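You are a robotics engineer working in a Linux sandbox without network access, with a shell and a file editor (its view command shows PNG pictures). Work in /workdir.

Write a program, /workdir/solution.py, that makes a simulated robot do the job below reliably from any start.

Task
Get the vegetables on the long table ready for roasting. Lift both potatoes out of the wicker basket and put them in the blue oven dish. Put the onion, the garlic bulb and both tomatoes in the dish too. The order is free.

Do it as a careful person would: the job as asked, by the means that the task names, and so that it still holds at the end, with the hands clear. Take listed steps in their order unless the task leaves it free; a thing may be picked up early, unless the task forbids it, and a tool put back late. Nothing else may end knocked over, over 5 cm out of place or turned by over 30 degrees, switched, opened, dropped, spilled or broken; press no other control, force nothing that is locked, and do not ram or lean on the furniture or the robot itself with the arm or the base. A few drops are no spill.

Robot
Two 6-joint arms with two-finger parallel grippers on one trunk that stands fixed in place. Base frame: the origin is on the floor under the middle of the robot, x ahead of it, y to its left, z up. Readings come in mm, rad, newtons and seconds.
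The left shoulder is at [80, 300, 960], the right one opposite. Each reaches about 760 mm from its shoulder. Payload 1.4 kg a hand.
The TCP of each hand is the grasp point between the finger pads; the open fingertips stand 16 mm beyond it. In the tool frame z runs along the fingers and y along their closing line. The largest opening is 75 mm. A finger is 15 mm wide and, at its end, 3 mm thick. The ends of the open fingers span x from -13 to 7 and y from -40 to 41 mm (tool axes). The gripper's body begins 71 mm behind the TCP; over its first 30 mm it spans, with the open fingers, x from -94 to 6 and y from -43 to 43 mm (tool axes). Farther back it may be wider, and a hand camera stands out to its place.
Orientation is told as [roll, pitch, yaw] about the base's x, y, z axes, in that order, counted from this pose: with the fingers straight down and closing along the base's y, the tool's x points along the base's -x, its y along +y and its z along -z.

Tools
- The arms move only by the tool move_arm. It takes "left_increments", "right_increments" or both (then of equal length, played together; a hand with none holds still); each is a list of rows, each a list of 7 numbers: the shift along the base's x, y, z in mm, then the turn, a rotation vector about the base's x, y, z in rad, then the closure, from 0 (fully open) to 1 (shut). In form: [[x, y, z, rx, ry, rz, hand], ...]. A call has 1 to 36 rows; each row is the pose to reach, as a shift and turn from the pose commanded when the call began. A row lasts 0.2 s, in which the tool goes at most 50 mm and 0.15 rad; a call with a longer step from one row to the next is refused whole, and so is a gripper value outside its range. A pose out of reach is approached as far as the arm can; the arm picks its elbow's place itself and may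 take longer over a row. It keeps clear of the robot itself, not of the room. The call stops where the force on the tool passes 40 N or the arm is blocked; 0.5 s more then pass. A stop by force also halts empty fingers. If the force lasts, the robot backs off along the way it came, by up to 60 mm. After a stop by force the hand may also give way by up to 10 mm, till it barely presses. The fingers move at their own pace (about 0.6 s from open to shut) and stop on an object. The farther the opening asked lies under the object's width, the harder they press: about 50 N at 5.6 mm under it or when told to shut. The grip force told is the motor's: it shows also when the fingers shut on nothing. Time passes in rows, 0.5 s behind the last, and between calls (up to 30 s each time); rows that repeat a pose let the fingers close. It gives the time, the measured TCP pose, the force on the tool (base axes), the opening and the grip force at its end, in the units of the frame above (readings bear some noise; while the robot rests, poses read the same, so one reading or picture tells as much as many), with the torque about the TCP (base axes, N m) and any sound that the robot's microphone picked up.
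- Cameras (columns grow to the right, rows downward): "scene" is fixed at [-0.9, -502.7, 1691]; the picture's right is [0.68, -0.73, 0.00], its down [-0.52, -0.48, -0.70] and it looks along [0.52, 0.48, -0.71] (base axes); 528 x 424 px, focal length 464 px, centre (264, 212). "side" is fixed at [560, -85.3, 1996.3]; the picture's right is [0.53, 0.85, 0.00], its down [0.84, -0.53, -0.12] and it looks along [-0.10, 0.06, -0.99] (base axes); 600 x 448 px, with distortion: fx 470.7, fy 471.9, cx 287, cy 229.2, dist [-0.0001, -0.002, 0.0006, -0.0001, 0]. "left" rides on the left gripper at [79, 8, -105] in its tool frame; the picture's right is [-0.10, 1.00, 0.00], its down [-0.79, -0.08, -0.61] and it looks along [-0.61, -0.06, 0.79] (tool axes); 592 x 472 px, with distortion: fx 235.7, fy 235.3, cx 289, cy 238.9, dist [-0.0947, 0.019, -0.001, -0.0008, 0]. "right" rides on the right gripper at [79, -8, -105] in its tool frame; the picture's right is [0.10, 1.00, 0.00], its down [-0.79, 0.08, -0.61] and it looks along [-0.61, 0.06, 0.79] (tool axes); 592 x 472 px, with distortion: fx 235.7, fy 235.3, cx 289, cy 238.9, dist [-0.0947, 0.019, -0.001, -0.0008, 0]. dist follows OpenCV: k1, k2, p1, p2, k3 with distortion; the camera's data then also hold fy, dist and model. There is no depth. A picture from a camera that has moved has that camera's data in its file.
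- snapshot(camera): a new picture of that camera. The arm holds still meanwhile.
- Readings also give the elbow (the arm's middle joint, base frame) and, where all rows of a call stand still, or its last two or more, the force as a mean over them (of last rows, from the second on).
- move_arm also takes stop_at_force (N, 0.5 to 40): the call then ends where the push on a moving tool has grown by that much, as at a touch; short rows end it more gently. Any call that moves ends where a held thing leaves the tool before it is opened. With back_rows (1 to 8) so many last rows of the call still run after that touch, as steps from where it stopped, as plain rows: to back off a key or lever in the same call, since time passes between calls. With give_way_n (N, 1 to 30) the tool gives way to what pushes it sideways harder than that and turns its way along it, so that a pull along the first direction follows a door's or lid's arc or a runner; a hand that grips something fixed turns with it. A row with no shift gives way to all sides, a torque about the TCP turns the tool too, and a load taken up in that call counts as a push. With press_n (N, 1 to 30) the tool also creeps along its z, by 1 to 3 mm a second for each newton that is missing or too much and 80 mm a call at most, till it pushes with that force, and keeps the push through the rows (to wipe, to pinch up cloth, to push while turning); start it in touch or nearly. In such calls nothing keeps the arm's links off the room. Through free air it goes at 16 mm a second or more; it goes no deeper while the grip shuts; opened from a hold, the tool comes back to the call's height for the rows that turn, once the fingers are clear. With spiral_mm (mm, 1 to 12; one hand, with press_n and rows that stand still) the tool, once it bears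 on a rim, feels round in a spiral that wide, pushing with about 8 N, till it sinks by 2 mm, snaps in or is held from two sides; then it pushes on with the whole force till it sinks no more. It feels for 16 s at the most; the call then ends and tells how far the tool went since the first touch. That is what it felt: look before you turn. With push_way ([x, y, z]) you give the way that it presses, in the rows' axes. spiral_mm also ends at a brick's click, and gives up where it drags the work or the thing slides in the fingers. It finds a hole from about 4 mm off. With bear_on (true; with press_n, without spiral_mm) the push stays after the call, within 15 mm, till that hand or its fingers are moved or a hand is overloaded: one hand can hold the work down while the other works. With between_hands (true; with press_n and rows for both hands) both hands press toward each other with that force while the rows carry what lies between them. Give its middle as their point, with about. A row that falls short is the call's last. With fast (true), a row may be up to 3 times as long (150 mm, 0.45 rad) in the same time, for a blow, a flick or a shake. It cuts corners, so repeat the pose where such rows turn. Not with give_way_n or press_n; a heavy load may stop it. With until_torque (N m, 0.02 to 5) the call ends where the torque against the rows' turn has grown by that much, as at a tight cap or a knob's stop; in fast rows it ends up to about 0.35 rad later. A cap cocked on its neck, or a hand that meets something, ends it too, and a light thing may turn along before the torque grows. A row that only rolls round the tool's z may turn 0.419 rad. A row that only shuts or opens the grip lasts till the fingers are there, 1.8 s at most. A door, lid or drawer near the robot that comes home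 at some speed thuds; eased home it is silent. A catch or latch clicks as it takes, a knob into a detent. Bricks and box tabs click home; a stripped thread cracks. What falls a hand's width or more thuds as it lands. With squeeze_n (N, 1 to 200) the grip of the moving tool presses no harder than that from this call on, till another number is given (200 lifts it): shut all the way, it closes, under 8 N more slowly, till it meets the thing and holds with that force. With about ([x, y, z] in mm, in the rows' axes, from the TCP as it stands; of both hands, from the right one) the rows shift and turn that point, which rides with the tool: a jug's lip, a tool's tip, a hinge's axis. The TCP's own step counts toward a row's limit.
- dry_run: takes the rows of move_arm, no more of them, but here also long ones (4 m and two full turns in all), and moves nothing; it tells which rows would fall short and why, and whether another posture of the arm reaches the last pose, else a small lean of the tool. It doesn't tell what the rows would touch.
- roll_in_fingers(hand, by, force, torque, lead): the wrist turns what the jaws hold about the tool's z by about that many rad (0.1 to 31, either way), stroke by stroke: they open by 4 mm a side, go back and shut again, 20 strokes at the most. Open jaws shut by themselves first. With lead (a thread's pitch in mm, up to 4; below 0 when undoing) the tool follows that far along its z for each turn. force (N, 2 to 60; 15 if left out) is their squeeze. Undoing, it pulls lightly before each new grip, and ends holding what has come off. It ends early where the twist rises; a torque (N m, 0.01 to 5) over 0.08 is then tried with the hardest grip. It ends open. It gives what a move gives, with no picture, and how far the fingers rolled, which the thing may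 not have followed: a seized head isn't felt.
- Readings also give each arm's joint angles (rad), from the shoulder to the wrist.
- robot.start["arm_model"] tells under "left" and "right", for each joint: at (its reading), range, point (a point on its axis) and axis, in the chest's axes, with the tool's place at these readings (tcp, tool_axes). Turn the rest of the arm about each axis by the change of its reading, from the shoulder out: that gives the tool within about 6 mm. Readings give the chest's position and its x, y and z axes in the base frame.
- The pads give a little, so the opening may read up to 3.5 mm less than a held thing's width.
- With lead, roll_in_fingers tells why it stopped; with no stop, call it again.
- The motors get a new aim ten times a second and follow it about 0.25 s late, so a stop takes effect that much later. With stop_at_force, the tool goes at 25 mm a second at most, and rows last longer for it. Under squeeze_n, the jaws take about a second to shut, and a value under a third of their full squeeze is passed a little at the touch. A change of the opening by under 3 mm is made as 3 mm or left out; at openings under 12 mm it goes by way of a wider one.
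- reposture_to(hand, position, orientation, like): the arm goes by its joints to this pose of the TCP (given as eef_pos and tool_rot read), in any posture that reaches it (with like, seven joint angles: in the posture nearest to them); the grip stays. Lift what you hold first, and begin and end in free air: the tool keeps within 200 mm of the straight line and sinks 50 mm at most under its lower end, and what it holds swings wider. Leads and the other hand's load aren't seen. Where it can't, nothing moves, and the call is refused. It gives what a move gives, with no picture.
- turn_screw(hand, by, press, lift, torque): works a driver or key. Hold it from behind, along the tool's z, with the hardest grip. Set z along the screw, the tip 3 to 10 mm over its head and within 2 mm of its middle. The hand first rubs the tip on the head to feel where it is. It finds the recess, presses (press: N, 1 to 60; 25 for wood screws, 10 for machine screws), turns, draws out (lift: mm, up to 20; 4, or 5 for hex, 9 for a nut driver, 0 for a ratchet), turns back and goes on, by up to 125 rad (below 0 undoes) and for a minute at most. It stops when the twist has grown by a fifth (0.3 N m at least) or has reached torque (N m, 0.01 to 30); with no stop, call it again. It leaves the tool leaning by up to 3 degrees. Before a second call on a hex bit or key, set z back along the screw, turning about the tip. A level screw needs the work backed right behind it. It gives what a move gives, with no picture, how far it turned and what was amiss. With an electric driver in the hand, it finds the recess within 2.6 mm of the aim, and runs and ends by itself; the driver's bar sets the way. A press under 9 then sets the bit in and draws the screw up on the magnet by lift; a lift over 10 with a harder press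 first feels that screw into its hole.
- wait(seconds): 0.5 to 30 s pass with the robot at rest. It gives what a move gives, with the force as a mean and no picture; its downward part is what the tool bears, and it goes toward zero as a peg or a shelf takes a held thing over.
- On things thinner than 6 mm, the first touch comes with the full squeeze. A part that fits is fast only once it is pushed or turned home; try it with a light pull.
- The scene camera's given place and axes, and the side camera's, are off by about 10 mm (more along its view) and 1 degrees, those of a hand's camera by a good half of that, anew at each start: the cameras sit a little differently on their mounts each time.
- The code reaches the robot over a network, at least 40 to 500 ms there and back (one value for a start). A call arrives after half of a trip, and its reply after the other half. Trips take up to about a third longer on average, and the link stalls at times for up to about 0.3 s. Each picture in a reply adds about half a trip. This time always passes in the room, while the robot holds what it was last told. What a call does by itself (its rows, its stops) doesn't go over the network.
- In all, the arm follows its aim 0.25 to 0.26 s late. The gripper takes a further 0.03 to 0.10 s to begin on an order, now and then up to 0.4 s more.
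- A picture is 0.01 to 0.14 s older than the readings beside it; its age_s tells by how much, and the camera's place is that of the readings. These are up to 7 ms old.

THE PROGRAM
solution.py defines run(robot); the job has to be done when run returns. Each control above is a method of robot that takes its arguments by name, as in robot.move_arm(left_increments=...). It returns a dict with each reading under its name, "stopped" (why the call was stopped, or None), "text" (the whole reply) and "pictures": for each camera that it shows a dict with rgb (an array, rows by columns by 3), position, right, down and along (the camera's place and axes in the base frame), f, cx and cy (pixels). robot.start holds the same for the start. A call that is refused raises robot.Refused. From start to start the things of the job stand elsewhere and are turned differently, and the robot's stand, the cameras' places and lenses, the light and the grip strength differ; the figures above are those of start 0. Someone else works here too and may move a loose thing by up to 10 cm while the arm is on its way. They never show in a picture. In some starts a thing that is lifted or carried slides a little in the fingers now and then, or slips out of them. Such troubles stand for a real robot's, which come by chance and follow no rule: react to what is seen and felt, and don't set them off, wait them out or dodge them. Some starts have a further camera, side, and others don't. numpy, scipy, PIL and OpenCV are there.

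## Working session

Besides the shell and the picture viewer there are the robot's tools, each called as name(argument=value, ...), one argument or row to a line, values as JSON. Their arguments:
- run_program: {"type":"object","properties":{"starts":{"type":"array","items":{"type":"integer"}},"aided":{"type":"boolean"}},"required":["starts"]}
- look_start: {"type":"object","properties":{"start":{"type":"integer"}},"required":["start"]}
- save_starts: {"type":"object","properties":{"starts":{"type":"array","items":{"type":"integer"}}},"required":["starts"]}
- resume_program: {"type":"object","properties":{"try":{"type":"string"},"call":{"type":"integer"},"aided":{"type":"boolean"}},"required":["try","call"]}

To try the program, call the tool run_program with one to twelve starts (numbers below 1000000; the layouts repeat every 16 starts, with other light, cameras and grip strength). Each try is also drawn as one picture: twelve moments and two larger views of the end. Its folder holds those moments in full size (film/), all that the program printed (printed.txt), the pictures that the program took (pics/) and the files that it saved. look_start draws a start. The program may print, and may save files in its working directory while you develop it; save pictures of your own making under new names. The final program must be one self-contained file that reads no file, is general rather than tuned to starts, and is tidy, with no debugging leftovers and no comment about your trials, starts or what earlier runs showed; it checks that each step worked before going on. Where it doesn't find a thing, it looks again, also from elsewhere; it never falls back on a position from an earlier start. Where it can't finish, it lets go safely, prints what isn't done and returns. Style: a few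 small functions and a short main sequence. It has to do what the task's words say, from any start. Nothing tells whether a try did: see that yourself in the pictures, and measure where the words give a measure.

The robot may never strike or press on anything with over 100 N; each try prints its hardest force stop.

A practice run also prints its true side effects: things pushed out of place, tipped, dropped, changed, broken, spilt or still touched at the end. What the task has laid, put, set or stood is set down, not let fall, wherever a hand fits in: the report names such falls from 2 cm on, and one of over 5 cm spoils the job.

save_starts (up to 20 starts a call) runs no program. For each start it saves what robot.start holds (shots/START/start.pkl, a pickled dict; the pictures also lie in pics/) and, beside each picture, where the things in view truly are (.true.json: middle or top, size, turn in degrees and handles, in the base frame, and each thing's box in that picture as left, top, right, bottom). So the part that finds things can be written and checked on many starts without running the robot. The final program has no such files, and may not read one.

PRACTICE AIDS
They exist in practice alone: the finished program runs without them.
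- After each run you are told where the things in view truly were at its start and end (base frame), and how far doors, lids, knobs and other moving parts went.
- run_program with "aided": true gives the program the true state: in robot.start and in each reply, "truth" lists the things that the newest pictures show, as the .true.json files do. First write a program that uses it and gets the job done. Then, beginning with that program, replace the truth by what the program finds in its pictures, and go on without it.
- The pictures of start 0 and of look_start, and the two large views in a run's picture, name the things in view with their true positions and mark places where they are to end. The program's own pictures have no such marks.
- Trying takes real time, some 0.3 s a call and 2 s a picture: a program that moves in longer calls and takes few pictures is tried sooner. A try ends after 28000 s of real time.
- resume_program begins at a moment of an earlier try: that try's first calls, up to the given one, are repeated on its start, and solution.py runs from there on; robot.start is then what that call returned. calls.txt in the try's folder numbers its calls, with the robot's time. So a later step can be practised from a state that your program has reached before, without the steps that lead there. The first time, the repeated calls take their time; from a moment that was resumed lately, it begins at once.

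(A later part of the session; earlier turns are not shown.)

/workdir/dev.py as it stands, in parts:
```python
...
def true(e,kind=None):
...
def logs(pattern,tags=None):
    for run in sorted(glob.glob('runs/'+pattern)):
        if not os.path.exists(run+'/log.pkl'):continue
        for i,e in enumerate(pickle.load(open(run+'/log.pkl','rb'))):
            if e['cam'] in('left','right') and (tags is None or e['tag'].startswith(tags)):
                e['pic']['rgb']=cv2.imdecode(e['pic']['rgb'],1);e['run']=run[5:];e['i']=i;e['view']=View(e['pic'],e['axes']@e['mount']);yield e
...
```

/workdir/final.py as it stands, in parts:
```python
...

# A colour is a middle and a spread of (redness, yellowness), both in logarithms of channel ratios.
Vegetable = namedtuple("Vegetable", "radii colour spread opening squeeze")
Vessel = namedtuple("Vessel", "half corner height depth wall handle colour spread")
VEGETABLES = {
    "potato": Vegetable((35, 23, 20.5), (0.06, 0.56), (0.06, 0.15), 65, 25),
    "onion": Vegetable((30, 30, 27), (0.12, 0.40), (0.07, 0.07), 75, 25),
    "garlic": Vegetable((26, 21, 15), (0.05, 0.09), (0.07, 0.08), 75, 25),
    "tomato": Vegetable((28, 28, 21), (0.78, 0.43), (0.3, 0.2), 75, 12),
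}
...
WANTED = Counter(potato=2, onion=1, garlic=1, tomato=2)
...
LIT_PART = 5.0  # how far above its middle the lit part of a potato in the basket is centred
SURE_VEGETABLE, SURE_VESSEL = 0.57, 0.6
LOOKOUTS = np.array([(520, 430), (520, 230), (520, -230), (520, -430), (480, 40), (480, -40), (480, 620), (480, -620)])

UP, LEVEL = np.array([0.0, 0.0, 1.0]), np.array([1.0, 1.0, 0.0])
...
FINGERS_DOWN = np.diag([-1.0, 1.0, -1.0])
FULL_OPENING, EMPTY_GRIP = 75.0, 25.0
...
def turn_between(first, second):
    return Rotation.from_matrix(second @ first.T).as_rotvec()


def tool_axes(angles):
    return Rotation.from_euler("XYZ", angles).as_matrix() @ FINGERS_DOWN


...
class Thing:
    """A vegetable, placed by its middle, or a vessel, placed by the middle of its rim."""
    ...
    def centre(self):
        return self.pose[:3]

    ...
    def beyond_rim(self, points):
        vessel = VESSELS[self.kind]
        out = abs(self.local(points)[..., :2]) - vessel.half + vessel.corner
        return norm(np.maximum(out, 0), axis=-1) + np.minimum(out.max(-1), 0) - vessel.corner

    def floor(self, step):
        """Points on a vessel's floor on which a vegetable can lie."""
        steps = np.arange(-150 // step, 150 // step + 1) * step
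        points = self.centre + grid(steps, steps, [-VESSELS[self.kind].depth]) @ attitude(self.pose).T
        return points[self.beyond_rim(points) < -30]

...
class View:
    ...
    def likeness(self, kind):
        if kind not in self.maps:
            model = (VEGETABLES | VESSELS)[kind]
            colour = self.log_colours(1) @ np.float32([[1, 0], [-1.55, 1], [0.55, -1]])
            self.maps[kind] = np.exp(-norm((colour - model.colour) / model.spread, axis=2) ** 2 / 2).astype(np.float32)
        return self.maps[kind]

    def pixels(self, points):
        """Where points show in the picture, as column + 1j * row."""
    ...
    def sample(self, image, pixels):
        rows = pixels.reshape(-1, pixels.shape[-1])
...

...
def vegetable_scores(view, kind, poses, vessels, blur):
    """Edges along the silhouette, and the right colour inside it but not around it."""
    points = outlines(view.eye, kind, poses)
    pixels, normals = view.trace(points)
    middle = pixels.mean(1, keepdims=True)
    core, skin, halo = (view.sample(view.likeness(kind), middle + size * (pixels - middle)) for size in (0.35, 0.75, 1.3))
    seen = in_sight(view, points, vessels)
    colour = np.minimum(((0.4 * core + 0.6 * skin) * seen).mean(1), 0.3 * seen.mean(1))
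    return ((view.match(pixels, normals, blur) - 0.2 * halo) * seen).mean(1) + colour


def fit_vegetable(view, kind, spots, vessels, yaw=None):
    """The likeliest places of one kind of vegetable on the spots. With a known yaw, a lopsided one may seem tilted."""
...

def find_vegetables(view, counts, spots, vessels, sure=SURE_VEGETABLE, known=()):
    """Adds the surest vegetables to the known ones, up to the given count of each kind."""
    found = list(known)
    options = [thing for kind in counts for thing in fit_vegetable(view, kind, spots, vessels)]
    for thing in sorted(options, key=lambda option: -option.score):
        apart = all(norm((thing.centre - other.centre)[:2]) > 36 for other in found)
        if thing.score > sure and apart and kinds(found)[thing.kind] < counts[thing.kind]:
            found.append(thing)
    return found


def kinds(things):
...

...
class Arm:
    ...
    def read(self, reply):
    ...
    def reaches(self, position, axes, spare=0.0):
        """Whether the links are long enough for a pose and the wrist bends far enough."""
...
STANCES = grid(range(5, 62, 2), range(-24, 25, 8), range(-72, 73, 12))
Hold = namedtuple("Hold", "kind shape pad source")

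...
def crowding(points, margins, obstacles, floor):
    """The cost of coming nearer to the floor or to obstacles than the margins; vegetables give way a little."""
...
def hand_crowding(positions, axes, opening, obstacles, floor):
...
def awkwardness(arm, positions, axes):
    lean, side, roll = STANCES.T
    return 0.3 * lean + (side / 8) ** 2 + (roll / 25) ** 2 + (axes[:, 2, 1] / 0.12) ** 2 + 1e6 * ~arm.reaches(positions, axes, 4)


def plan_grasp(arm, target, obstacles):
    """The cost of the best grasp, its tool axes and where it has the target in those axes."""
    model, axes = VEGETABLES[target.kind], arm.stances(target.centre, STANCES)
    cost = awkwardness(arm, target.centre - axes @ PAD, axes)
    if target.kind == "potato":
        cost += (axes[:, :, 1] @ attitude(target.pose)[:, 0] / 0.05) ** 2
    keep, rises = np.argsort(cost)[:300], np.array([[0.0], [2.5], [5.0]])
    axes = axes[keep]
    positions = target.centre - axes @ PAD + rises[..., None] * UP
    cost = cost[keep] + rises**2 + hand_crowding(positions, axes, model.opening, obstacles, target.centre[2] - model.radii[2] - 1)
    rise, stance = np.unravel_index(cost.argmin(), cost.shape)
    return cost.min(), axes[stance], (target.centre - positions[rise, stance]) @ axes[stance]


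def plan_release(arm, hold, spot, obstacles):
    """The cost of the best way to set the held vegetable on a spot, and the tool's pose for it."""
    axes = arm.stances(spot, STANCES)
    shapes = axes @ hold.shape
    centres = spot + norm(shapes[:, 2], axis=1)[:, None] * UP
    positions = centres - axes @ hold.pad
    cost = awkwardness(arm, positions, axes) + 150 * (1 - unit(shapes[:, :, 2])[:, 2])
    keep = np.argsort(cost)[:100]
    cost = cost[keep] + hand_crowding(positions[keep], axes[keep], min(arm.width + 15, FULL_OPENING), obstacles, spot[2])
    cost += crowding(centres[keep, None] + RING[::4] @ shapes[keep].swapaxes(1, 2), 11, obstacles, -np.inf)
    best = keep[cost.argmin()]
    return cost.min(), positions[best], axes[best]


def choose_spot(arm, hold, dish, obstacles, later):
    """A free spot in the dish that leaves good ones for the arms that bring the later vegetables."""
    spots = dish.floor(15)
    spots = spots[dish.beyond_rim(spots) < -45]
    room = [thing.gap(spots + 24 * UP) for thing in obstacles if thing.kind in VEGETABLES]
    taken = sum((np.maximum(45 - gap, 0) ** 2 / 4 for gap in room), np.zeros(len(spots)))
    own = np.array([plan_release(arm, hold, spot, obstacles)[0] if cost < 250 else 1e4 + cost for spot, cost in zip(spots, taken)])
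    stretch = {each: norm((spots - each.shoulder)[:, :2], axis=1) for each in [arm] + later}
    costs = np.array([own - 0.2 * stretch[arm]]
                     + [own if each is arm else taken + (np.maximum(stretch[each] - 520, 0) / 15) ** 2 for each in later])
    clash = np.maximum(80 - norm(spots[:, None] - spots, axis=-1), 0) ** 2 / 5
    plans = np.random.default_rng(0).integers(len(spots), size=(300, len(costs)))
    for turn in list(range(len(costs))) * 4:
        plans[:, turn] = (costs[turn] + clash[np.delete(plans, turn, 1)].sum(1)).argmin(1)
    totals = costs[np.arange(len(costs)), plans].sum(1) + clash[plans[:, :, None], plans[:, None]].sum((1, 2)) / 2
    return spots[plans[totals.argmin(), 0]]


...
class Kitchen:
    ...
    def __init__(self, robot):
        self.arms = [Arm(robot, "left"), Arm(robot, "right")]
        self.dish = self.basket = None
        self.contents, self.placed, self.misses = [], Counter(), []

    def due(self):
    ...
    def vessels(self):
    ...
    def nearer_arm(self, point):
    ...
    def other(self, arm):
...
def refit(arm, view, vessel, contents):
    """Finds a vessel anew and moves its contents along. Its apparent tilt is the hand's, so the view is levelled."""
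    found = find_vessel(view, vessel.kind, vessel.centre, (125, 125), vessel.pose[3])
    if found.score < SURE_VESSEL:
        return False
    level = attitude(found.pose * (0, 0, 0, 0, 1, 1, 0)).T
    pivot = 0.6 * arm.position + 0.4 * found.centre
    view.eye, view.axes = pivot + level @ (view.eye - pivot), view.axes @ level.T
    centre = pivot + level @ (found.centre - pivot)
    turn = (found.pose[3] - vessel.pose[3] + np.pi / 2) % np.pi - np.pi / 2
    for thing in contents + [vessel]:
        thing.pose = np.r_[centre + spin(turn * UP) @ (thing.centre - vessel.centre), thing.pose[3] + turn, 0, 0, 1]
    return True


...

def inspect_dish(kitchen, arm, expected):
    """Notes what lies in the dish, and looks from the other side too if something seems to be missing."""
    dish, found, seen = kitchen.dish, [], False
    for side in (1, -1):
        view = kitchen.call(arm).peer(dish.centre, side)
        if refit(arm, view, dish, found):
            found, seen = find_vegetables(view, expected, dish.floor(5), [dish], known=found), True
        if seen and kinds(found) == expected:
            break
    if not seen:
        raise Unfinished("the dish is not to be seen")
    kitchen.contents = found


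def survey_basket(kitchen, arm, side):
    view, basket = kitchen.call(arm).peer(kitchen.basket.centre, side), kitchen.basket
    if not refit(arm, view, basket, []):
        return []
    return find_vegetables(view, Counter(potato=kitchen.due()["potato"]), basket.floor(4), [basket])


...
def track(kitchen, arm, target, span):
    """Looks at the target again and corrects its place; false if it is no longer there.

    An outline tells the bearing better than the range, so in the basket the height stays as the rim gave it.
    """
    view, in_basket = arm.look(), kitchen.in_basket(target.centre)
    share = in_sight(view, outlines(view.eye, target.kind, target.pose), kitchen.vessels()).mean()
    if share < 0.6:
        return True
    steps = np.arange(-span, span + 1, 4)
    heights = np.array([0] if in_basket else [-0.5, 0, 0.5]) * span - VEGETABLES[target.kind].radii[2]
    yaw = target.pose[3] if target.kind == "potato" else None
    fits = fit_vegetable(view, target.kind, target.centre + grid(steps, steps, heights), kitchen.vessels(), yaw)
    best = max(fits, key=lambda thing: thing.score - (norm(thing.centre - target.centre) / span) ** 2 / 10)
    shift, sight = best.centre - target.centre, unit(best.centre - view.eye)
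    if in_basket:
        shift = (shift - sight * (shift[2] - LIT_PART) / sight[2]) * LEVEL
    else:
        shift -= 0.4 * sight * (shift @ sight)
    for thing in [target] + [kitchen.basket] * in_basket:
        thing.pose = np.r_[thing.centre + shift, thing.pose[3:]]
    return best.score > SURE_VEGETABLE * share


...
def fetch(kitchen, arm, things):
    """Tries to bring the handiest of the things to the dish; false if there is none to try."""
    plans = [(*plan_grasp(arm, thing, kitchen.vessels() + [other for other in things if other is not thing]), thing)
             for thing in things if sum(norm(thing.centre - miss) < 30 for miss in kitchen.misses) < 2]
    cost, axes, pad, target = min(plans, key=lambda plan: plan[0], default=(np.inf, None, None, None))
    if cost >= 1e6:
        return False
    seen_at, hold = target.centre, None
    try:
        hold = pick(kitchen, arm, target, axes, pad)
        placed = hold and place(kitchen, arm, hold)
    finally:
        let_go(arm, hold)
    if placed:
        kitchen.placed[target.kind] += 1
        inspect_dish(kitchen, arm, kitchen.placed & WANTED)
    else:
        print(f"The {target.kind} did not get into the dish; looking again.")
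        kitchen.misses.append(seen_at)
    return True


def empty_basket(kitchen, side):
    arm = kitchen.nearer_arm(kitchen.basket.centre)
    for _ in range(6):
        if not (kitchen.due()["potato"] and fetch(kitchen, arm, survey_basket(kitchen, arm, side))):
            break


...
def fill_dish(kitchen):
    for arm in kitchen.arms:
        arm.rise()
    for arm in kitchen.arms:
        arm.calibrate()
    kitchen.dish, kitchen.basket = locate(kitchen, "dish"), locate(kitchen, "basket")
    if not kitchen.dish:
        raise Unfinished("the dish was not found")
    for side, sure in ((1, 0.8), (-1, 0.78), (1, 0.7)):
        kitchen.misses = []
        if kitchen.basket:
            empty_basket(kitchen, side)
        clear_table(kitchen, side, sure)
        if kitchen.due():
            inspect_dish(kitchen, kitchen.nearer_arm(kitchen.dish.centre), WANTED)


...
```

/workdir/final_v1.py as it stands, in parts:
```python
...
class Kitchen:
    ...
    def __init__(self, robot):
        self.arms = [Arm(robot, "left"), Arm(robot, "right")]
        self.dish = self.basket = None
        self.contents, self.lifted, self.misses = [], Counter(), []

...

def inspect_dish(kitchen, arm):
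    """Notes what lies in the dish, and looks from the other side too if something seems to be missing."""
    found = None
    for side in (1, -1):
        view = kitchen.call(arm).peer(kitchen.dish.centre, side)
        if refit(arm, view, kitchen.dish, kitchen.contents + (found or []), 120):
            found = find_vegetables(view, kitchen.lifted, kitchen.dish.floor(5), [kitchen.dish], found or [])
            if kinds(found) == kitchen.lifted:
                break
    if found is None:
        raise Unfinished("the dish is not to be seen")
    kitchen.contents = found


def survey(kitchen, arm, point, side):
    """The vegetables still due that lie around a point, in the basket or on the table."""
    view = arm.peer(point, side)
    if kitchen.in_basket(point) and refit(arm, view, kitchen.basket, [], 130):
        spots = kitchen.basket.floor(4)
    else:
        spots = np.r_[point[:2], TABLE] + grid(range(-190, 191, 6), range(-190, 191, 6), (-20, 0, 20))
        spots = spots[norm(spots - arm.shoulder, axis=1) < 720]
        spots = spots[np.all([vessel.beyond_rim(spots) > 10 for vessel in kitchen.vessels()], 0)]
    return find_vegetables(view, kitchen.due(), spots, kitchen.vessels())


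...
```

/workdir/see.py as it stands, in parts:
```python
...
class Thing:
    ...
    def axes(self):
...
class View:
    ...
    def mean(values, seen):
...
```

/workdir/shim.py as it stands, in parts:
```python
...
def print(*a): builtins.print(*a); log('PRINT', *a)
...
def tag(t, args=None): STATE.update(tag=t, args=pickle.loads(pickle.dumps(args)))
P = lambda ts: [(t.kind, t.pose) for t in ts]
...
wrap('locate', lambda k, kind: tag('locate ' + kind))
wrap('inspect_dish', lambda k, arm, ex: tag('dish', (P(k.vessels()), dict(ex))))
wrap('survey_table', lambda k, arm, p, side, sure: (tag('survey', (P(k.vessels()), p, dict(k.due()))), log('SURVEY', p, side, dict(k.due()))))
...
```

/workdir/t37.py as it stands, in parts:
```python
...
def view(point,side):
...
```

```bash
cd /workdir; cat > t46.py <<'E'
from dev import *
import sys
class A: pass
rows=[]
for e in logs(sys.argv[1],('dish',)):
    arm=A();arm.position=e['pos'];v=e['view']
    dish=Thing(*e['args'][0][0])
    if not refit(arm,v,dish,[]): print('no dish',e['run'],e['i']);continue
    td=true(e,'dish')[0]
    tv=[t for t in true(e) if t.kind in VEGETABLES and td.beyond_rim(t.centre)<0]
    off=dish.centre-td.centre
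    for k in VEGETABLES:
        fits=fit_vegetable(v,k,dish.floor(5),[dish])
        d=lambda f,t:norm((f.centre-off-t.centre)[:2])
        for t in tv:
            s=max([f.score for f in fits if d(f,t)<22],default=0)
            rows.append((e['run'],e['i'],k,t.kind,s))
        rows.append((e['run'],e['i'],k,'none',max([f.score for f in fits if all(d(f,t)>40 for t in tv)],default=0)))
pickle.dump(rows,open('t46.pkl','wb'))
for k in VEGETABLES:
    for t in list(VEGETABLES)+['none']:
        s=np.sort([r[4] for r in rows if r[2]==k and r[3]==t])
        if len(s): print(k,'on',t,len(s),'low',s[:6],'med %.2f'%np.median(s),'high',s[-5:])
E
time OMP_NUM_THREADS=1 python t46.py '012*'
```

```text
potato on potato 132 low [0.64 0.65 0.66 0.67 0.67 0.67] med 0.86 high [1.12 1.13 1.13 1.19 1.24]
potato on onion 26 low [0.65 0.66 0.68 0.68 0.68 0.72] med 0.77 high [0.83 0.84 0.85 0.85 0.86]
potato on garlic 14 low [0.47 0.49 0.5  0.52 0.55 0.57] med 0.57 high [0.62 0.62 0.64 0.67 0.67]
potato on tomato 84 low [0.4  0.41 0.41 0.42 0.43 0.44] med 0.53 high [0.64 0.64 0.65 0.66 0.66]
potato on none 72 low [0.3  0.3  0.32 0.34 0.36 0.36] med 0.45 high [0.55 0.57 0.57 0.59 0.69]
onion on potato 132 low [0.36 0.36 0.46 0.47 0.48 0.49] med 0.64 high [0.84 0.85 0.86 0.88 0.91]
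onion on onion 26 low [1.09 1.09 1.11 1.12 1.15 1.17] med 1.24 high [1.3  1.3  1.31 1.31 1.32]
onion on garlic 14 low [0.34 0.34 0.35 0.39 0.42 0.43] med 0.45 high [0.46 0.48 0.49 0.5  0.52]
onion on tomato 84 low [0.45 0.46 0.47 0.49 0.49 0.5 ] med 0.76 high [0.89 0.9  0.9  0.91 0.94]
onion on none 72 low [0.25 0.26 0.26 0.27 0.28 0.28] med 0.36 high [0.49 0.5  0.5  0.51 0.52]
garlic on potato 132 low [0.   0.   0.   0.   0.   0.36] med 0.53 high [0.79 0.85 0.86 0.86 0.87]
garlic on onion 26 low [0.59 0.59 0.6  0.61 0.62 0.64] med 0.71 high [0.77 0.78 0.78 0.79 0.91]
garlic on garlic 14 low [1.01 1.01 1.04 1.05 1.06 1.09] med 1.10 high [1.13 1.17 1.19 1.19 1.2 ]
garlic on tomato 84 low [0.53 0.53 0.53 0.53 0.54 0.54] med 0.60 high [0.72 0.73 0.74 0.75 0.75]
garlic on none 72 low [0.4  0.4  0.42 0.44 0.44 0.45] med 0.52 high [0.59 0.59 0.6  0.61 0.61]
tomato on potato 132 low [0.32 0.36 0.36 0.37 0.37 0.37] med 0.49 high [0.74 0.75 0.79 0.8  0.8 ]
tomato on onion 26 low [0.85 0.89 0.92 0.93 0.93 0.93] med 1.03 high [1.09 1.09 1.1  1.11 1.11]
tomato on garlic 14 low [0.42 0.42 0.5  0.53 0.55 0.6 ] med 0.62 high [0.69 0.7  0.83 0.85 0.89]
tomato on tomato 84 low [0.92 0.92 0.94 0.95 0.95 0.98] med 1.09 high [1.23 1.23 1.23 1.25 1.27]
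tomato on none 72 low [0.25 0.25 0.27 0.28 0.28 0.28] med 0.34 high [0.44 0.44 0.45 0.47 0.52]
real	1m46.036s
user	1m46.389s
sys	0m1.302s
```

```bash
cd /workdir; python - <<'E'
s=open('final.py').read()
def rep(a,b):
    global s
    assert s.count(a)==1,a
    s=s.replace(a,b)
rep('''# A colour is a middle and a spread of (redness, yellowness), both in logarithms of channel ratios.
Vegetable = namedtuple("Vegetable", "radii colour spread opening squeeze")
''','''# A colour is a middle and a spread of (redness, yellowness), both in logarithms of channel ratios.
# "sure" is the score from which a vegetable counts as seen in a vessel; a lumpy one fits its outline less well.
Vegetable = namedtuple("Vegetable", "radii colour spread sure opening squeeze")
''')
rep("(0.06, 0.15), 65, 25)","(0.06, 0.15), 0.6, 65, 25)")
rep("(0.07, 0.07), 75, 25)","(0.07, 0.07), 0.85, 75, 25)")
rep("(0.07, 0.08), 75, 25)","(0.07, 0.08), 0.8, 75, 25)")
rep("(0.3, 0.2), 75, 12)","(0.3, 0.2), 0.8, 75, 12)")
rep("SURE_VEGETABLE, SURE_VESSEL = 0.57, 0.6\n","STILL_THERE, SURE_VESSEL = 0.57, 0.6\n")
rep("best.score > SURE_VEGETABLE * share","best.score > STILL_THERE * share")
rep('''def find_vegetables(view, counts, spots, vessels, sure=SURE_VEGETABLE, known=()):
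    """Adds the surest vegetables to the known ones, up to the given count of each kind."""
    found = list(known)
    options = [thing for kind in counts for thing in fit_vegetable(view, kind, spots, vessels)]
    for thing in sorted(options, key=lambda option: -option.score):
        apart = all(norm((thing.centre - other.centre)[:2]) > 36 for other in found)
        if thing.score > sure and apart and kinds(found)[thing.kind] < counts[thing.kind]:
            found.append(thing)
    return found
''','''def find_vegetables(view, counts, spots, vessels, sure=None, known=()):
    """Adds the surest vegetables to the known ones, up to the given count of each kind."""
    def doubt(thing):
        return (sure or VEGETABLES[thing.kind].sure) - thing.score

    found = list(known)
    for thing in sorted((fit for kind in counts for fit in fit_vegetable(view, kind, spots, vessels)), key=doubt):
        apart = all(norm((thing.centre - other.centre)[:2]) > 36 for other in found)
        if doubt(thing) < 0 and apart and kinds(found)[thing.kind] < counts[thing.kind]:
            found.append(thing)
    return found
''')
rep("self.contents, self.placed, self.misses","self.contents, self.lifted, self.misses")
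rep('''    if placed:
        kitchen.placed[target.kind] += 1
        inspect_dish(kitchen, arm, kitchen.placed & WANTED)
    else:
        print(f"The {target.kind} did not get into the dish; looking again.")
        kitchen.misses.append(seen_at)
    return True
''','''    if not placed:
        print(f"The {target.kind} was not set down in the dish; looking again.")
        kitchen.misses.append(seen_at)
    if hold:
        kitchen.lifted[target.kind] += 1
        inspect_dish(kitchen, arm)
    return True
''')
rep('''def inspect_dish(kitchen, arm, expected):
    """Notes what lies in the dish, and looks from the other side too if something seems to be missing."""
    dish, found, seen = kitchen.dish, [], False
''','''def inspect_dish(kitchen, arm):
    """Notes what lies in the dish, and looks from the other side too if something lifted is not seen there."""
    dish, expected, found, seen = kitchen.dish, kitchen.lifted & WANTED, [], False
''')
rep("inspect_dish(kitchen, kitchen.nearer_arm(kitchen.dish.centre), WANTED)","inspect_dish(kitchen, kitchen.nearer_arm(kitchen.dish.centre))")
open('final.py','w').write(s)
s=open('shim.py').read()
rep("lambda k, arm, ex: tag('dish', (P(k.vessels()), dict(ex)))","lambda k, arm: tag('dish', (P(k.vessels()), dict(k.lifted)))")
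open('shim.py','w').write(s)
E
awk 'length>120{print FILENAME":"NR": "$0}' final.py
```

```text
final.py:254:     core, skin, halo = (view.sample(view.likeness(kind), middle + size * (pixels - middle)) for size in (0.35, 0.75, 1.3))
final.py:333:         return heading @ Rotation.from_euler("YXZ", np.multiply(angles, (-1, 1, 1)), degrees=True).as_matrix() @ FINGERS_DOWN
final.py:338:         rows = [np.r_[pose[:3] - self.aim, turn_between(self.aim_axes, tool_axes(pose[3:])), closure].tolist() for pose in poses]
final.py:342:         self.aim, self.aim_axes = (self.position, self.axes) if self.stopped else (poses[-1][:3], tool_axes(poses[-1][3:]))
final.py:443:     return crowding(positions[..., None, :] + hand @ axes.swapaxes(-1, -2), 5 + 0.07 * norm(hand, axis=1), obstacles, floor)
final.py:448:     return 0.3 * lean + (side / 8) ** 2 + (roll / 25) ** 2 + (axes[:, 2, 1] / 0.12) ** 2 + 1e6 * ~arm.reaches(positions, axes, 4)
final.py:460:     cost = cost[keep] + rises**2 + hand_crowding(positions, axes, model.opening, obstacles, target.centre[2] - model.radii[2] - 1)
final.py:473:     cost = cost[keep] + hand_crowding(positions[keep], axes[keep], min(arm.width + 15, FULL_OPENING), obstacles, spot[2])
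final.py:485:     own = np.array([plan_release(arm, hold, spot, obstacles)[0] if cost < 250 else 1e4 + cost for spot, cost in zip(spots, taken)])
final.py:488:                      + [own if each is arm else taken + (np.maximum(stretch[each] - 520, 0) / 15) ** 2 for each in later])
final.py:585:     spots = spots[(norm(spots - arm.shoulder, axis=1) < 720) & (view.pixels(spots + 25 * UP).imag < view.picture["cy"] + 15)]
```

```bash
cd /workdir; python - <<'E'
s=open('final.py').read()
def rep(a,b):
    global s
    assert s.count(a)==1,a
    s=s.replace(a,b)
rep('''    middle = pixels.mean(1, keepdims=True)
    core, skin, halo = (view.sample(view.likeness(kind), middle + size * (pixels - middle)) for size in (0.35, 0.75, 1.3))
''','''    middle, likeness = pixels.mean(1, keepdims=True), view.likeness(kind)
    core, skin, halo = (view.sample(likeness, middle + size * (pixels - middle)) for size in (0.35, 0.75, 1.3))
''')
rep('''        return heading @ Rotation.from_euler("YXZ", np.multiply(angles, (-1, 1, 1)), degrees=True).as_matrix() @ FINGERS_DOWN
''','''        lean = Rotation.from_euler("YXZ", np.multiply(angles, (-1, 1, 1)), degrees=True).as_matrix()
        return heading @ lean @ FINGERS_DOWN
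''')
rep('''        rows = [np.r_[pose[:3] - self.aim, turn_between(self.aim_axes, tool_axes(pose[3:])), closure].tolist() for pose in poses]
''','''        aims = [(pose[:3], tool_axes(pose[3:])) for pose in poses]
        rows = [np.r_[aim - self.aim, turn_between(self.aim_axes, axes), closure].tolist() for aim, axes in aims]
''')
rep("if self.stopped else (poses[-1][:3], tool_axes(poses[-1][3:]))","if self.stopped else aims[-1]")
rep('''    return crowding(positions[..., None, :] + hand @ axes.swapaxes(-1, -2), 5 + 0.07 * norm(hand, axis=1), obstacles, floor)
''','''    points = positions[..., None, :] + hand @ axes.swapaxes(-1, -2)
    return crowding(points, 5 + 0.07 * norm(hand, axis=1), obstacles, floor)
''')
rep('''    lean, side, roll = STANCES.T
    return 0.3 * lean + (side / 8) ** 2 + (roll / 25) ** 2 + (axes[:, 2, 1] / 0.12) ** 2 + 1e6 * ~arm.reaches(positions, axes, 4)
''','''    """The cost of each stance: best are an upright hand, an unrolled wrist and fingertips at the same height."""
    lean, side, roll = STANCES.T
    cost = 0.3 * lean + (side / 8) ** 2 + (roll / 25) ** 2 + (axes[:, 2, 1] / 0.12) ** 2
    return cost + OUT_OF_REACH * ~arm.reaches(positions, axes, 4)
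''')
rep('''Hold = namedtuple''','''OUT_OF_REACH = 1e6
Hold = namedtuple''')
rep("if cost >= 1e6:","if cost >= OUT_OF_REACH:")
rep('''    axes = axes[keep]
    positions''','''    axes, floor = axes[keep], target.centre[2] - model.radii[2] - 1
    positions''')
rep("model.opening, obstacles, target.centre[2] - model.radii[2] - 1)","model.opening, obstacles, floor)")
rep('''    keep = np.argsort(cost)[:100]
    cost = cost[keep] + hand_crowding(positions[keep], axes[keep], min(arm.width + 15, FULL_OPENING), obstacles, spot[2])
''','''    keep, opening = np.argsort(cost)[:100], min(arm.width + 15, FULL_OPENING)
    cost = cost[keep] + hand_crowding(positions[keep], axes[keep], opening, obstacles, spot[2])
''')
rep('''    own = np.array([plan_release(arm, hold, spot, obstacles)[0] if cost < 250 else 1e4 + cost for spot, cost in zip(spots, taken)])
    stretch = {each: norm((spots - each.shoulder)[:, :2], axis=1) for each in [arm] + later}
    costs = np.array([own - 0.2 * stretch[arm]]
                     + [own if each is arm else taken + (np.maximum(stretch[each] - 520, 0) / 15) ** 2 for each in later])
    clash = np.maximum(80 - norm(spots[:, None] - spots, axis=-1), 0) ** 2 / 5
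    plans = np.random.default_rng(0).integers(len(spots), size=(300, len(costs)))
    for turn in list(range(len(costs))) * 4:
        plans[:, turn] = (costs[turn] + clash[np.delete(plans, turn, 1)].sum(1)).argmin(1)
    totals = costs[np.arange(len(costs)), plans].sum(1) + clash[plans[:, :, None], plans[:, None]].sum((1, 2)) / 2
    return spots[plans[totals.argmin(), 0]]
''','''    own = np.array([plan_release(arm, hold, spot, obstacles)[0] if cost < 250 else 1e4 + cost
                    for spot, cost in zip(spots, taken)])
    stretch = {each: norm((spots - each.shoulder)[:, :2], axis=1) for each in [arm] + later}
    rest = [own if each is arm else taken + (np.maximum(stretch[each] - 520, 0) / 15) ** 2 for each in later]
    return share_out(spots, np.array([own - 0.2 * stretch[arm]] + rest))[0]
''')
rep('''def choose_spot(''','''def share_out(spots, costs):
    """One spot for each row of costs, cheap in all and well apart from each other."""
    clash = np.maximum(80 - norm(spots[:, None] - spots, axis=-1), 0) ** 2 / 5
    plans = np.random.default_rng(0).integers(len(spots), size=(300, len(costs)))
    for turn in list(range(len(costs))) * 4:
        plans[:, turn] = (costs[turn] + clash[np.delete(plans, turn, 1)].sum(1)).argmin(1)
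    totals = costs[np.arange(len(costs)), plans].sum(1) + clash[plans[:, :, None], plans[:, None]].sum((1, 2)) / 2
    return spots[plans[totals.argmin()]]


def choose_spot(''')
rep('''    spots = spots[(norm(spots - arm.shoulder, axis=1) < 720) & (view.pixels(spots + 25 * UP).imag < view.picture["cy"] + 15)]
''','''    spots = spots[norm(spots - arm.shoulder, axis=1) < 720]
    spots = spots[view.pixels(spots + 25 * UP).imag < view.picture["cy"] + 15]
''')
rep('''    return find_vegetables(view, Counter(potato=kitchen.due()["potato"]), basket.floor(4), [basket])''','''    return find_vegetables(view, Counter(potato=WANTED["potato"]), basket.floor(4), [basket])''')
rep('''        if not (kitchen.due()["potato"] and fetch(kitchen, arm, survey_basket(kitchen, arm, side))):''','''        if not fetch(kitchen, arm, survey_basket(kitchen, arm, side)):''')
rep('''    pivot = 0.6 * arm.position + 0.4 * found.centre
''','''    pivot = arm.position + PIVOT_SHARE * (found.centre - arm.position)
''')
rep('''STILL_THERE, SURE_VESSEL''','''PIVOT_SHARE = 0.4  # a tilted view is levelled about a point this far from the hand toward the vessel
STILL_THERE, SURE_VESSEL''')
open('final.py','w').write(s)
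E
awk 'length>120{print FILENAME":"NR": "$0}' final.py; python -m pyflakes final.py 2>&1 | head; cat final.py shim.py > solution.py; python -c "import solution"; wc -l final.py
```

```text
python3.13: No module named pyflakes
764 final.py
```

run_program(
  starts=[100,101,102,103,104,105,106,107,108,109,110,111],
)

```text
start 100: the program ran to its end; ended at 515 s after 215 calls; force stops 0; side effects: none; picture: runs/014_start100/film.png
truly, at the start (base frame, mm): potato middle [508.0, -249.0, 933.0], turned 176.0 degrees; oven dish middle [490.0, 20.0, 935.0], turned -90.0 degrees; potato middle [511.0, -312.0, 934.0], turned 177.0 degrees; onion middle [504.0, 306.0, 932.0], turned -177.0 degrees; garlic bulb middle [430.0, 270.0, 925.0], turned 180.0 degrees; tomato middle [494.0, 471.0, 928.0], turned 48.0 degrees; tomato middle [398.0, 500.0, 928.0], turned -64.0 degrees; fruit basket middle [510.0, -280.0, 948.0], turned 180.0 degrees
truly, at the end (base frame, mm): potato middle [552.0, -25.0, 933.0], turned -149.0 degrees; oven dish middle [490.0, 20.0, 935.0], turned -90.0 degrees; potato middle [492.0, 42.0, 933.0], turned -132.0 degrees; onion middle [473.0, -62.0, 939.0], turned 110.0 degrees; garlic bulb middle [470.0, 96.0, 931.0], turned 158.0 degrees; tomato middle [427.0, 36.0, 934.0], turned 26.0 degrees; tomato middle [542.0, 97.0, 934.0], turned -94.0 degrees; fruit basket middle [510.0, -279.0, 948.0], turned 180.0 degrees; kiwi middle [737.0, -69.0, 1025.0], turned -43.0 degrees; artichoke middle [737.0, 40.0, 1087.0], turned -112.0 degrees
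All six vegetables are in the dish.

start 101: the program ran to its end; ended at 479 s after 263 calls; force stops 0; side effects: none; picture: runs/014_start101/film.png
truly, at the start (base frame, mm): potato middle [608.0, -249.0, 933.0], turned 176.0 degrees; oven dish middle [590.0, 20.0, 935.0], turned -90.0 degrees; potato middle [611.0, -312.0, 934.0], turned 177.0 degrees; onion middle [650.0, 270.0, 932.0], turned 180.0 degrees; garlic bulb middle [530.0, 270.0, 925.0], turned 180.0 degrees; tomato middle [564.0, 384.0, 928.0], turned 123.0 degrees; tomato middle [519.0, 478.0, 928.0], turned 99.0 degrees; fruit basket middle [610.0, -280.0, 948.0], turned 180.0 degrees
truly, at the end (base frame, mm): potato middle [616.0, 45.0, 933.0], turned -114.0 degrees; oven dish middle [590.0, 20.0, 935.0], turned -90.0 degrees; potato middle [571.0, -15.0, 932.0], turned -174.0 degrees; onion middle [531.0, 50.0, 938.0], turned -144.0 degrees; garlic bulb middle [582.0, 96.0, 931.0], turned -136.0 degrees; tomato middle [539.0, -76.0, 934.0], turned 95.0 degrees; tomato middle [643.0, -23.0, 934.0], turned 42.0 degrees; fruit basket middle [610.0, -281.0, 948.0], turned 180.0 degrees
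All six vegetables are in the dish.

start 102: the program ran to its end; ended at 533 s after 246 calls; force stops 0; side effects: none; picture: runs/014_start102/film.png
truly, at the start (base frame, mm): potato middle [608.0, -349.0, 933.0], turned 176.0 degrees; oven dish middle [590.0, -80.0, 935.0], turned -90.0 degrees; potato middle [611.0, -412.0, 934.0], turned 177.0 degrees; onion middle [650.0, 170.0, 932.0], turned 180.0 degrees; garlic bulb middle [530.0, 170.0, 925.0], turned 180.0 degrees; tomato middle [606.0, 347.0, 928.0], turned 88.0 degrees; tomato middle [497.0, 398.0, 928.0], turned -95.0 degrees; fruit basket middle [610.0, -380.0, 948.0], turned 180.0 degrees
truly, at the end (base frame, mm): potato middle [598.0, -133.0, 933.0], turned -169.0 degrees; oven dish middle [590.0, -80.0, 935.0], turned -90.0 degrees; potato middle [631.0, -71.0, 933.0], turned -177.0 degrees; onion middle [561.0, -95.0, 938.0], turned 158.0 degrees; garlic bulb middle [557.0, -8.0, 931.0], turned -157.0 degrees; tomato middle [650.0, -19.0, 935.0], turned -2.0 degrees; tomato middle [516.0, -161.0, 934.0], turned -126.0 degrees; fruit basket middle [609.0, -373.0, 948.0], turned -180.0 degrees
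All six vegetables are in the dish.

start 103: the program ran to its end; ended at 626 s after 281 calls; force stops 0; side effects: none; picture: runs/014_start103/film.png
truly, at the start (base frame, mm): potato middle [558.0, -349.0, 933.0], turned 176.0 degrees; oven dish middle [540.0, -80.0, 935.0], turned -90.0 degrees; potato middle [561.0, -412.0, 934.0], turned 177.0 degrees; onion middle [600.0, 170.0, 932.0], turned 180.0 degrees; garlic bulb middle [480.0, 170.0, 925.0], turned 180.0 degrees; tomato middle [600.0, 280.0, 928.0], turned -180.0 degrees; tomato middle [493.0, 331.0, 928.0], turned -63.0 degrees; fruit basket middle [560.0, -380.0, 948.0], turned 180.0 degrees
truly, at the end (base frame, mm): potato middle [580.0, -78.0, 933.0], turned 177.0 degrees; oven dish middle [540.0, -80.0, 935.0], turned -90.0 degrees; potato middle [569.0, -155.0, 933.0], turned -159.0 degrees; onion middle [553.0, 9.0, 938.0], turned 124.0 degrees; garlic bulb middle [490.0, -106.0, 935.0], turned -164.0 degrees; tomato middle [513.0, -50.0, 934.0], turned 158.0 degrees; tomato middle [519.0, -146.0, 934.0], turned -88.0 degrees; fruit basket middle [561.0, -386.0, 948.0], turned 178.0 degrees; kiwi middle [787.0, -169.0, 1025.0], turned -43.0 degrees
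All six vegetables are in the dish.

start 104: the program ran to its end; ended at 441 s after 220 calls; force stops 0; side effects: none; picture: runs/014_start104/film.png
truly, at the start (base frame, mm): potato middle [508.0, -299.0, 933.0], turned 176.0 degrees; oven dish middle [490.0, -30.0, 935.0], turned -90.0 degrees; potato middle [511.0, -362.0, 934.0], turned 177.0 degrees; onion middle [550.0, 220.0, 932.0], turned 180.0 degrees; garlic bulb middle [430.0, 220.0, 925.0], turned 180.0 degrees; tomato middle [550.0, 330.0, 928.0], turned -180.0 degrees; tomato middle [417.0, 340.0, 928.0], turned -130.0 degrees; fruit basket middle [510.0, -330.0, 948.0], turned 180.0 degrees
truly, at the end (base frame, mm): potato middle [531.0, -130.0, 933.0], turned 152.0 degrees; oven dish middle [490.0, -30.0, 935.0], turned -90.0 degrees; potato middle [519.0, -57.0, 933.0], turned -143.0 degrees; onion middle [476.0, -24.0, 938.0], turned 166.0 degrees; garlic bulb middle [460.0, 58.0, 931.0], turned -152.0 degrees; tomato middle [531.0, 38.0, 934.0], turned 148.0 degrees; tomato middle [462.0, -102.0, 934.0], turned -165.0 degrees; fruit basket middle [510.0, -327.0, 948.0], turned -180.0 degrees; kiwi middle [737.0, -119.0, 1025.0], turned -43.0 degrees; apple middle [722.0, -67.0, 1007.0], turned -73.0 degrees
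All six vegetables are in the dish.

start 105: the program ran to its end; ended at 621 s after 279 calls; force stops 0; side effects: none; picture: runs/014_start105/film.png
truly, at the start (base frame, mm): potato middle [558.0, -249.0, 933.0], turned 176.0 degrees; oven dish middle [540.0, 20.0, 935.0], turned -90.0 degrees; potato middle [561.0, -312.0, 934.0], turned 177.0 degrees; onion middle [520.0, 365.0, 932.0], turned -12.0 degrees; garlic bulb middle [480.0, 270.0, 925.0], turned 180.0 degrees; tomato middle [600.0, 380.0, 928.0], turned -180.0 degrees; tomato middle [472.0, 476.0, 928.0], turned 18.0 degrees; fruit basket middle [560.0, -280.0, 948.0], turned 180.0 degrees
truly, at the end (base frame, mm): potato middle [603.0, 20.0, 936.0], turned -144.0 degrees; oven dish middle [540.0, 20.0, 935.0], turned -90.0 degrees; potato middle [544.0, -53.0, 936.0], turned -137.0 degrees; onion middle [589.0, 76.0, 938.0], turned -47.0 degrees; garlic bulb middle [505.0, 112.0, 931.0], turned 110.0 degrees; tomato middle [484.0, 43.0, 934.0], turned 136.0 degrees; tomato middle [502.0, -40.0, 934.0], turned -49.0 degrees; fruit basket middle [560.0, -281.0, 948.0], turned 180.0 degrees
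The tomato was not set down in the dish; looking again.
All six vegetables are in the dish.

start 106: the program ran to its end; ended at 509 s after 212 calls; force stops 0; side effects: none; picture: runs/014_start106/film.png
truly, at the start (base frame, mm): potato middle [558.0, -249.0, 933.0], turned 176.0 degrees; oven dish middle [540.0, 20.0, 935.0], turned -90.0 degrees; potato middle [561.0, -312.0, 934.0], turned 177.0 degrees; onion middle [600.0, 270.0, 932.0], turned 180.0 degrees; garlic bulb middle [480.0, 270.0, 925.0], turned 180.0 degrees; tomato middle [511.0, 480.0, 928.0], turned 95.0 degrees; tomato middle [500.0, 394.0, 928.0], turned -109.0 degrees; fruit basket middle [560.0, -280.0, 948.0], turned 180.0 degrees
truly, at the end (base frame, mm): potato middle [596.0, 36.0, 933.0], turned -141.0 degrees; oven dish middle [540.0, 20.0, 935.0], turned -90.0 degrees; potato middle [568.0, -57.0, 933.0], turned -147.0 degrees; onion middle [535.0, 21.0, 938.0], turned 153.0 degrees; garlic bulb middle [482.0, 21.0, 931.0], turned 153.0 degrees; tomato middle [509.0, -52.0, 934.0], turned 51.0 degrees; tomato middle [565.0, 94.0, 934.0], turned -130.0 degrees; fruit basket middle [559.0, -280.0, 948.0], turned 179.0 degrees
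All six vegetables are in the dish.

start 107: the program ran to its end; ended at 531 s after 234 calls; force stops 0; side effects: none; picture: runs/014_start107/film.png
truly, at the start (base frame, mm): potato middle [608.0, -349.0, 933.0], turned 176.0 degrees; oven dish middle [590.0, -80.0, 935.0], turned -90.0 degrees; potato middle [611.0, -412.0, 934.0], turned 177.0 degrees; onion middle [650.0, 170.0, 932.0], turned 180.0 degrees; garlic bulb middle [530.0, 170.0, 925.0], turned 180.0 degrees; tomato middle [547.0, 298.0, 928.0], turned -102.0 degrees; tomato middle [473.0, 387.0, 928.0], turned 96.0 degrees; fruit basket middle [610.0, -380.0, 948.0], turned 180.0 degrees
truly, at the end (base frame, mm): potato middle [646.0, -65.0, 933.0], turned -147.0 degrees; oven dish middle [590.0, -80.0, 935.0], turned -90.0 degrees; potato middle [605.0, -157.0, 933.0], turned -152.0 degrees; onion middle [579.0, -84.0, 938.0], turned 164.0 degrees; garlic bulb middle [562.0, -12.0, 931.0], turned -169.0 degrees; tomato middle [644.0, -10.0, 934.0], turned -166.0 degrees; tomato middle [556.0, -146.0, 934.0], turned 65.0 degrees; fruit basket middle [607.0, -380.0, 948.0], turned -180.0 degrees
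All six vegetables are in the dish.

start 108: the program ran to its end; ended at 432 s after 219 calls; force stops 0; side effects: tomato was dropped, not set down; tomato was let fall 13 cm into its place; picture: runs/014_start108/film.png
truly, at the start (base frame, mm): potato middle [558.0, -299.0, 933.0], turned 176.0 degrees; oven dish middle [540.0, -30.0, 935.0], turned -90.0 degrees; potato middle [561.0, -362.0, 934.0], turned 177.0 degrees; onion middle [600.0, 220.0, 932.0], turned 180.0 degrees; garlic bulb middle [480.0, 220.0, 925.0], turned 180.0 degrees; tomato middle [600.0, 330.0, 928.0], turned -180.0 degrees; tomato middle [494.0, 401.0, 928.0], turned 138.0 degrees; fruit basket middle [560.0, -330.0, 948.0], turned 180.0 degrees
truly, at the end (base frame, mm): potato middle [600.0, -18.0, 933.0], turned -164.0 degrees; oven dish middle [540.0, -30.0, 935.0], turned -90.0 degrees; potato middle [571.0, -79.0, 931.0], turned -143.0 degrees; onion middle [496.0, -33.0, 938.0], turned 160.0 degrees; garlic bulb middle [507.0, 47.0, 931.0], turned 123.0 degrees; tomato middle [500.0, -89.0, 934.0], turned 151.0 degrees; tomato middle [613.0, 37.0, 934.0], turned 99.0 degrees; fruit basket middle [560.0, -330.0, 948.0], turned 180.0 degrees
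All six vegetables are in the dish.

start 109: the program ran to its end; ended at 439 s after 221 calls; force stops 0; side effects: none; picture: runs/014_start109/film.png
truly, at the start (base frame, mm): potato middle [558.0, -299.0, 933.0], turned 176.0 degrees; oven dish middle [540.0, -30.0, 935.0], turned -90.0 degrees; potato middle [561.0, -362.0, 934.0], turned 177.0 degrees; onion middle [600.0, 220.0, 932.0], turned 180.0 degrees; garlic bulb middle [480.0, 220.0, 925.0], turned 180.0 degrees; tomato middle [533.0, 358.0, 928.0], turned 103.0 degrees; tomato middle [416.0, 446.0, 928.0], turned 104.0 degrees; fruit basket middle [560.0, -330.0, 948.0], turned 180.0 degrees
truly, at the end (base frame, mm): potato middle [577.0, -41.0, 933.0], turned -175.0 degrees; oven dish middle [540.0, -30.0, 935.0], turned -90.0 degrees; potato middle [560.0, -122.0, 933.0], turned -150.0 degrees; onion middle [486.0, -49.0, 939.0], turned -174.0 degrees; garlic bulb middle [485.0, 40.0, 931.0], turned 148.0 degrees; tomato middle [550.0, 20.0, 934.0], turned 67.0 degrees; tomato middle [507.0, -104.0, 936.0], turned 56.0 degrees; fruit basket middle [559.0, -329.0, 948.0], turned 178.0 degrees
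All six vegetables are in the dish.

start 110: the program ran to its end; ended at 448 s after 220 calls; force stops 0; side effects: none; picture: runs/014_start110/film.png
truly, at the start (base frame, mm): potato middle [558.0, -349.0, 933.0], turned 176.0 degrees; oven dish middle [540.0, -80.0, 935.0], turned -90.0 degrees; potato middle [561.0, -412.0, 934.0], turned 177.0 degrees; onion middle [600.0, 170.0, 932.0], turned 180.0 degrees; garlic bulb middle [480.0, 170.0, 925.0], turned 180.0 degrees; tomato middle [504.0, 369.0, 928.0], turned -136.0 degrees; tomato middle [487.0, 242.0, 928.0], turned 70.0 degrees; fruit basket middle [560.0, -380.0, 948.0], turned 180.0 degrees
truly, at the end (base frame, mm): potato middle [577.0, -63.0, 933.0], turned -171.0 degrees; oven dish middle [540.0, -80.0, 935.0], turned -90.0 degrees; potato middle [564.0, -124.0, 933.0], turned -152.0 degrees; onion middle [472.0, -68.0, 939.0], turned 158.0 degrees; garlic bulb middle [514.0, -8.0, 931.0], turned 120.0 degrees; tomato middle [505.0, -133.0, 935.0], turned -150.0 degrees; tomato middle [578.0, 26.0, 936.0], turned 15.0 degrees; fruit basket middle [560.0, -381.0, 948.0], turned 179.0 degrees; kiwi middle [787.0, -169.0, 1025.0], turned -43.0 degrees
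All six vegetables are in the dish.

start 111: the program ran to its end; ended at 476 s after 220 calls; force stops 0; side effects: none; picture: runs/014_start111/film.png
truly, at the start (base frame, mm): potato middle [558.0, -299.0, 933.0], turned 176.0 degrees; oven dish middle [540.0, -30.0, 935.0], turned -90.0 degrees; potato middle [561.0, -362.0, 934.0], turned 177.0 degrees; onion middle [600.0, 220.0, 932.0], turned 180.0 degrees; garlic bulb middle [480.0, 220.0, 925.0], turned 180.0 degrees; tomato middle [540.0, 313.0, 928.0], turned -1.0 degrees; tomato middle [487.0, 447.0, 928.0], turned -145.0 degrees; fruit basket middle [560.0, -330.0, 948.0], turned 180.0 degrees
truly, at the end (base frame, mm): potato middle [599.0, -17.0, 933.0], turned -160.0 degrees; oven dish middle [540.0, -30.0, 935.0], turned -90.0 degrees; potato middle [561.0, -89.0, 933.0], turned -133.0 degrees; onion middle [500.0, -31.0, 938.0], turned 152.0 degrees; garlic bulb middle [508.0, 46.0, 931.0], turned 162.0 degrees; tomato middle [565.0, 31.0, 934.0], turned -18.0 degrees; tomato middle [489.0, -95.0, 934.0], turned -162.0 degrees; fruit basket middle [559.0, -330.0, 948.0], turned 179.0 degrees
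All six vegetables are in the dish.
```

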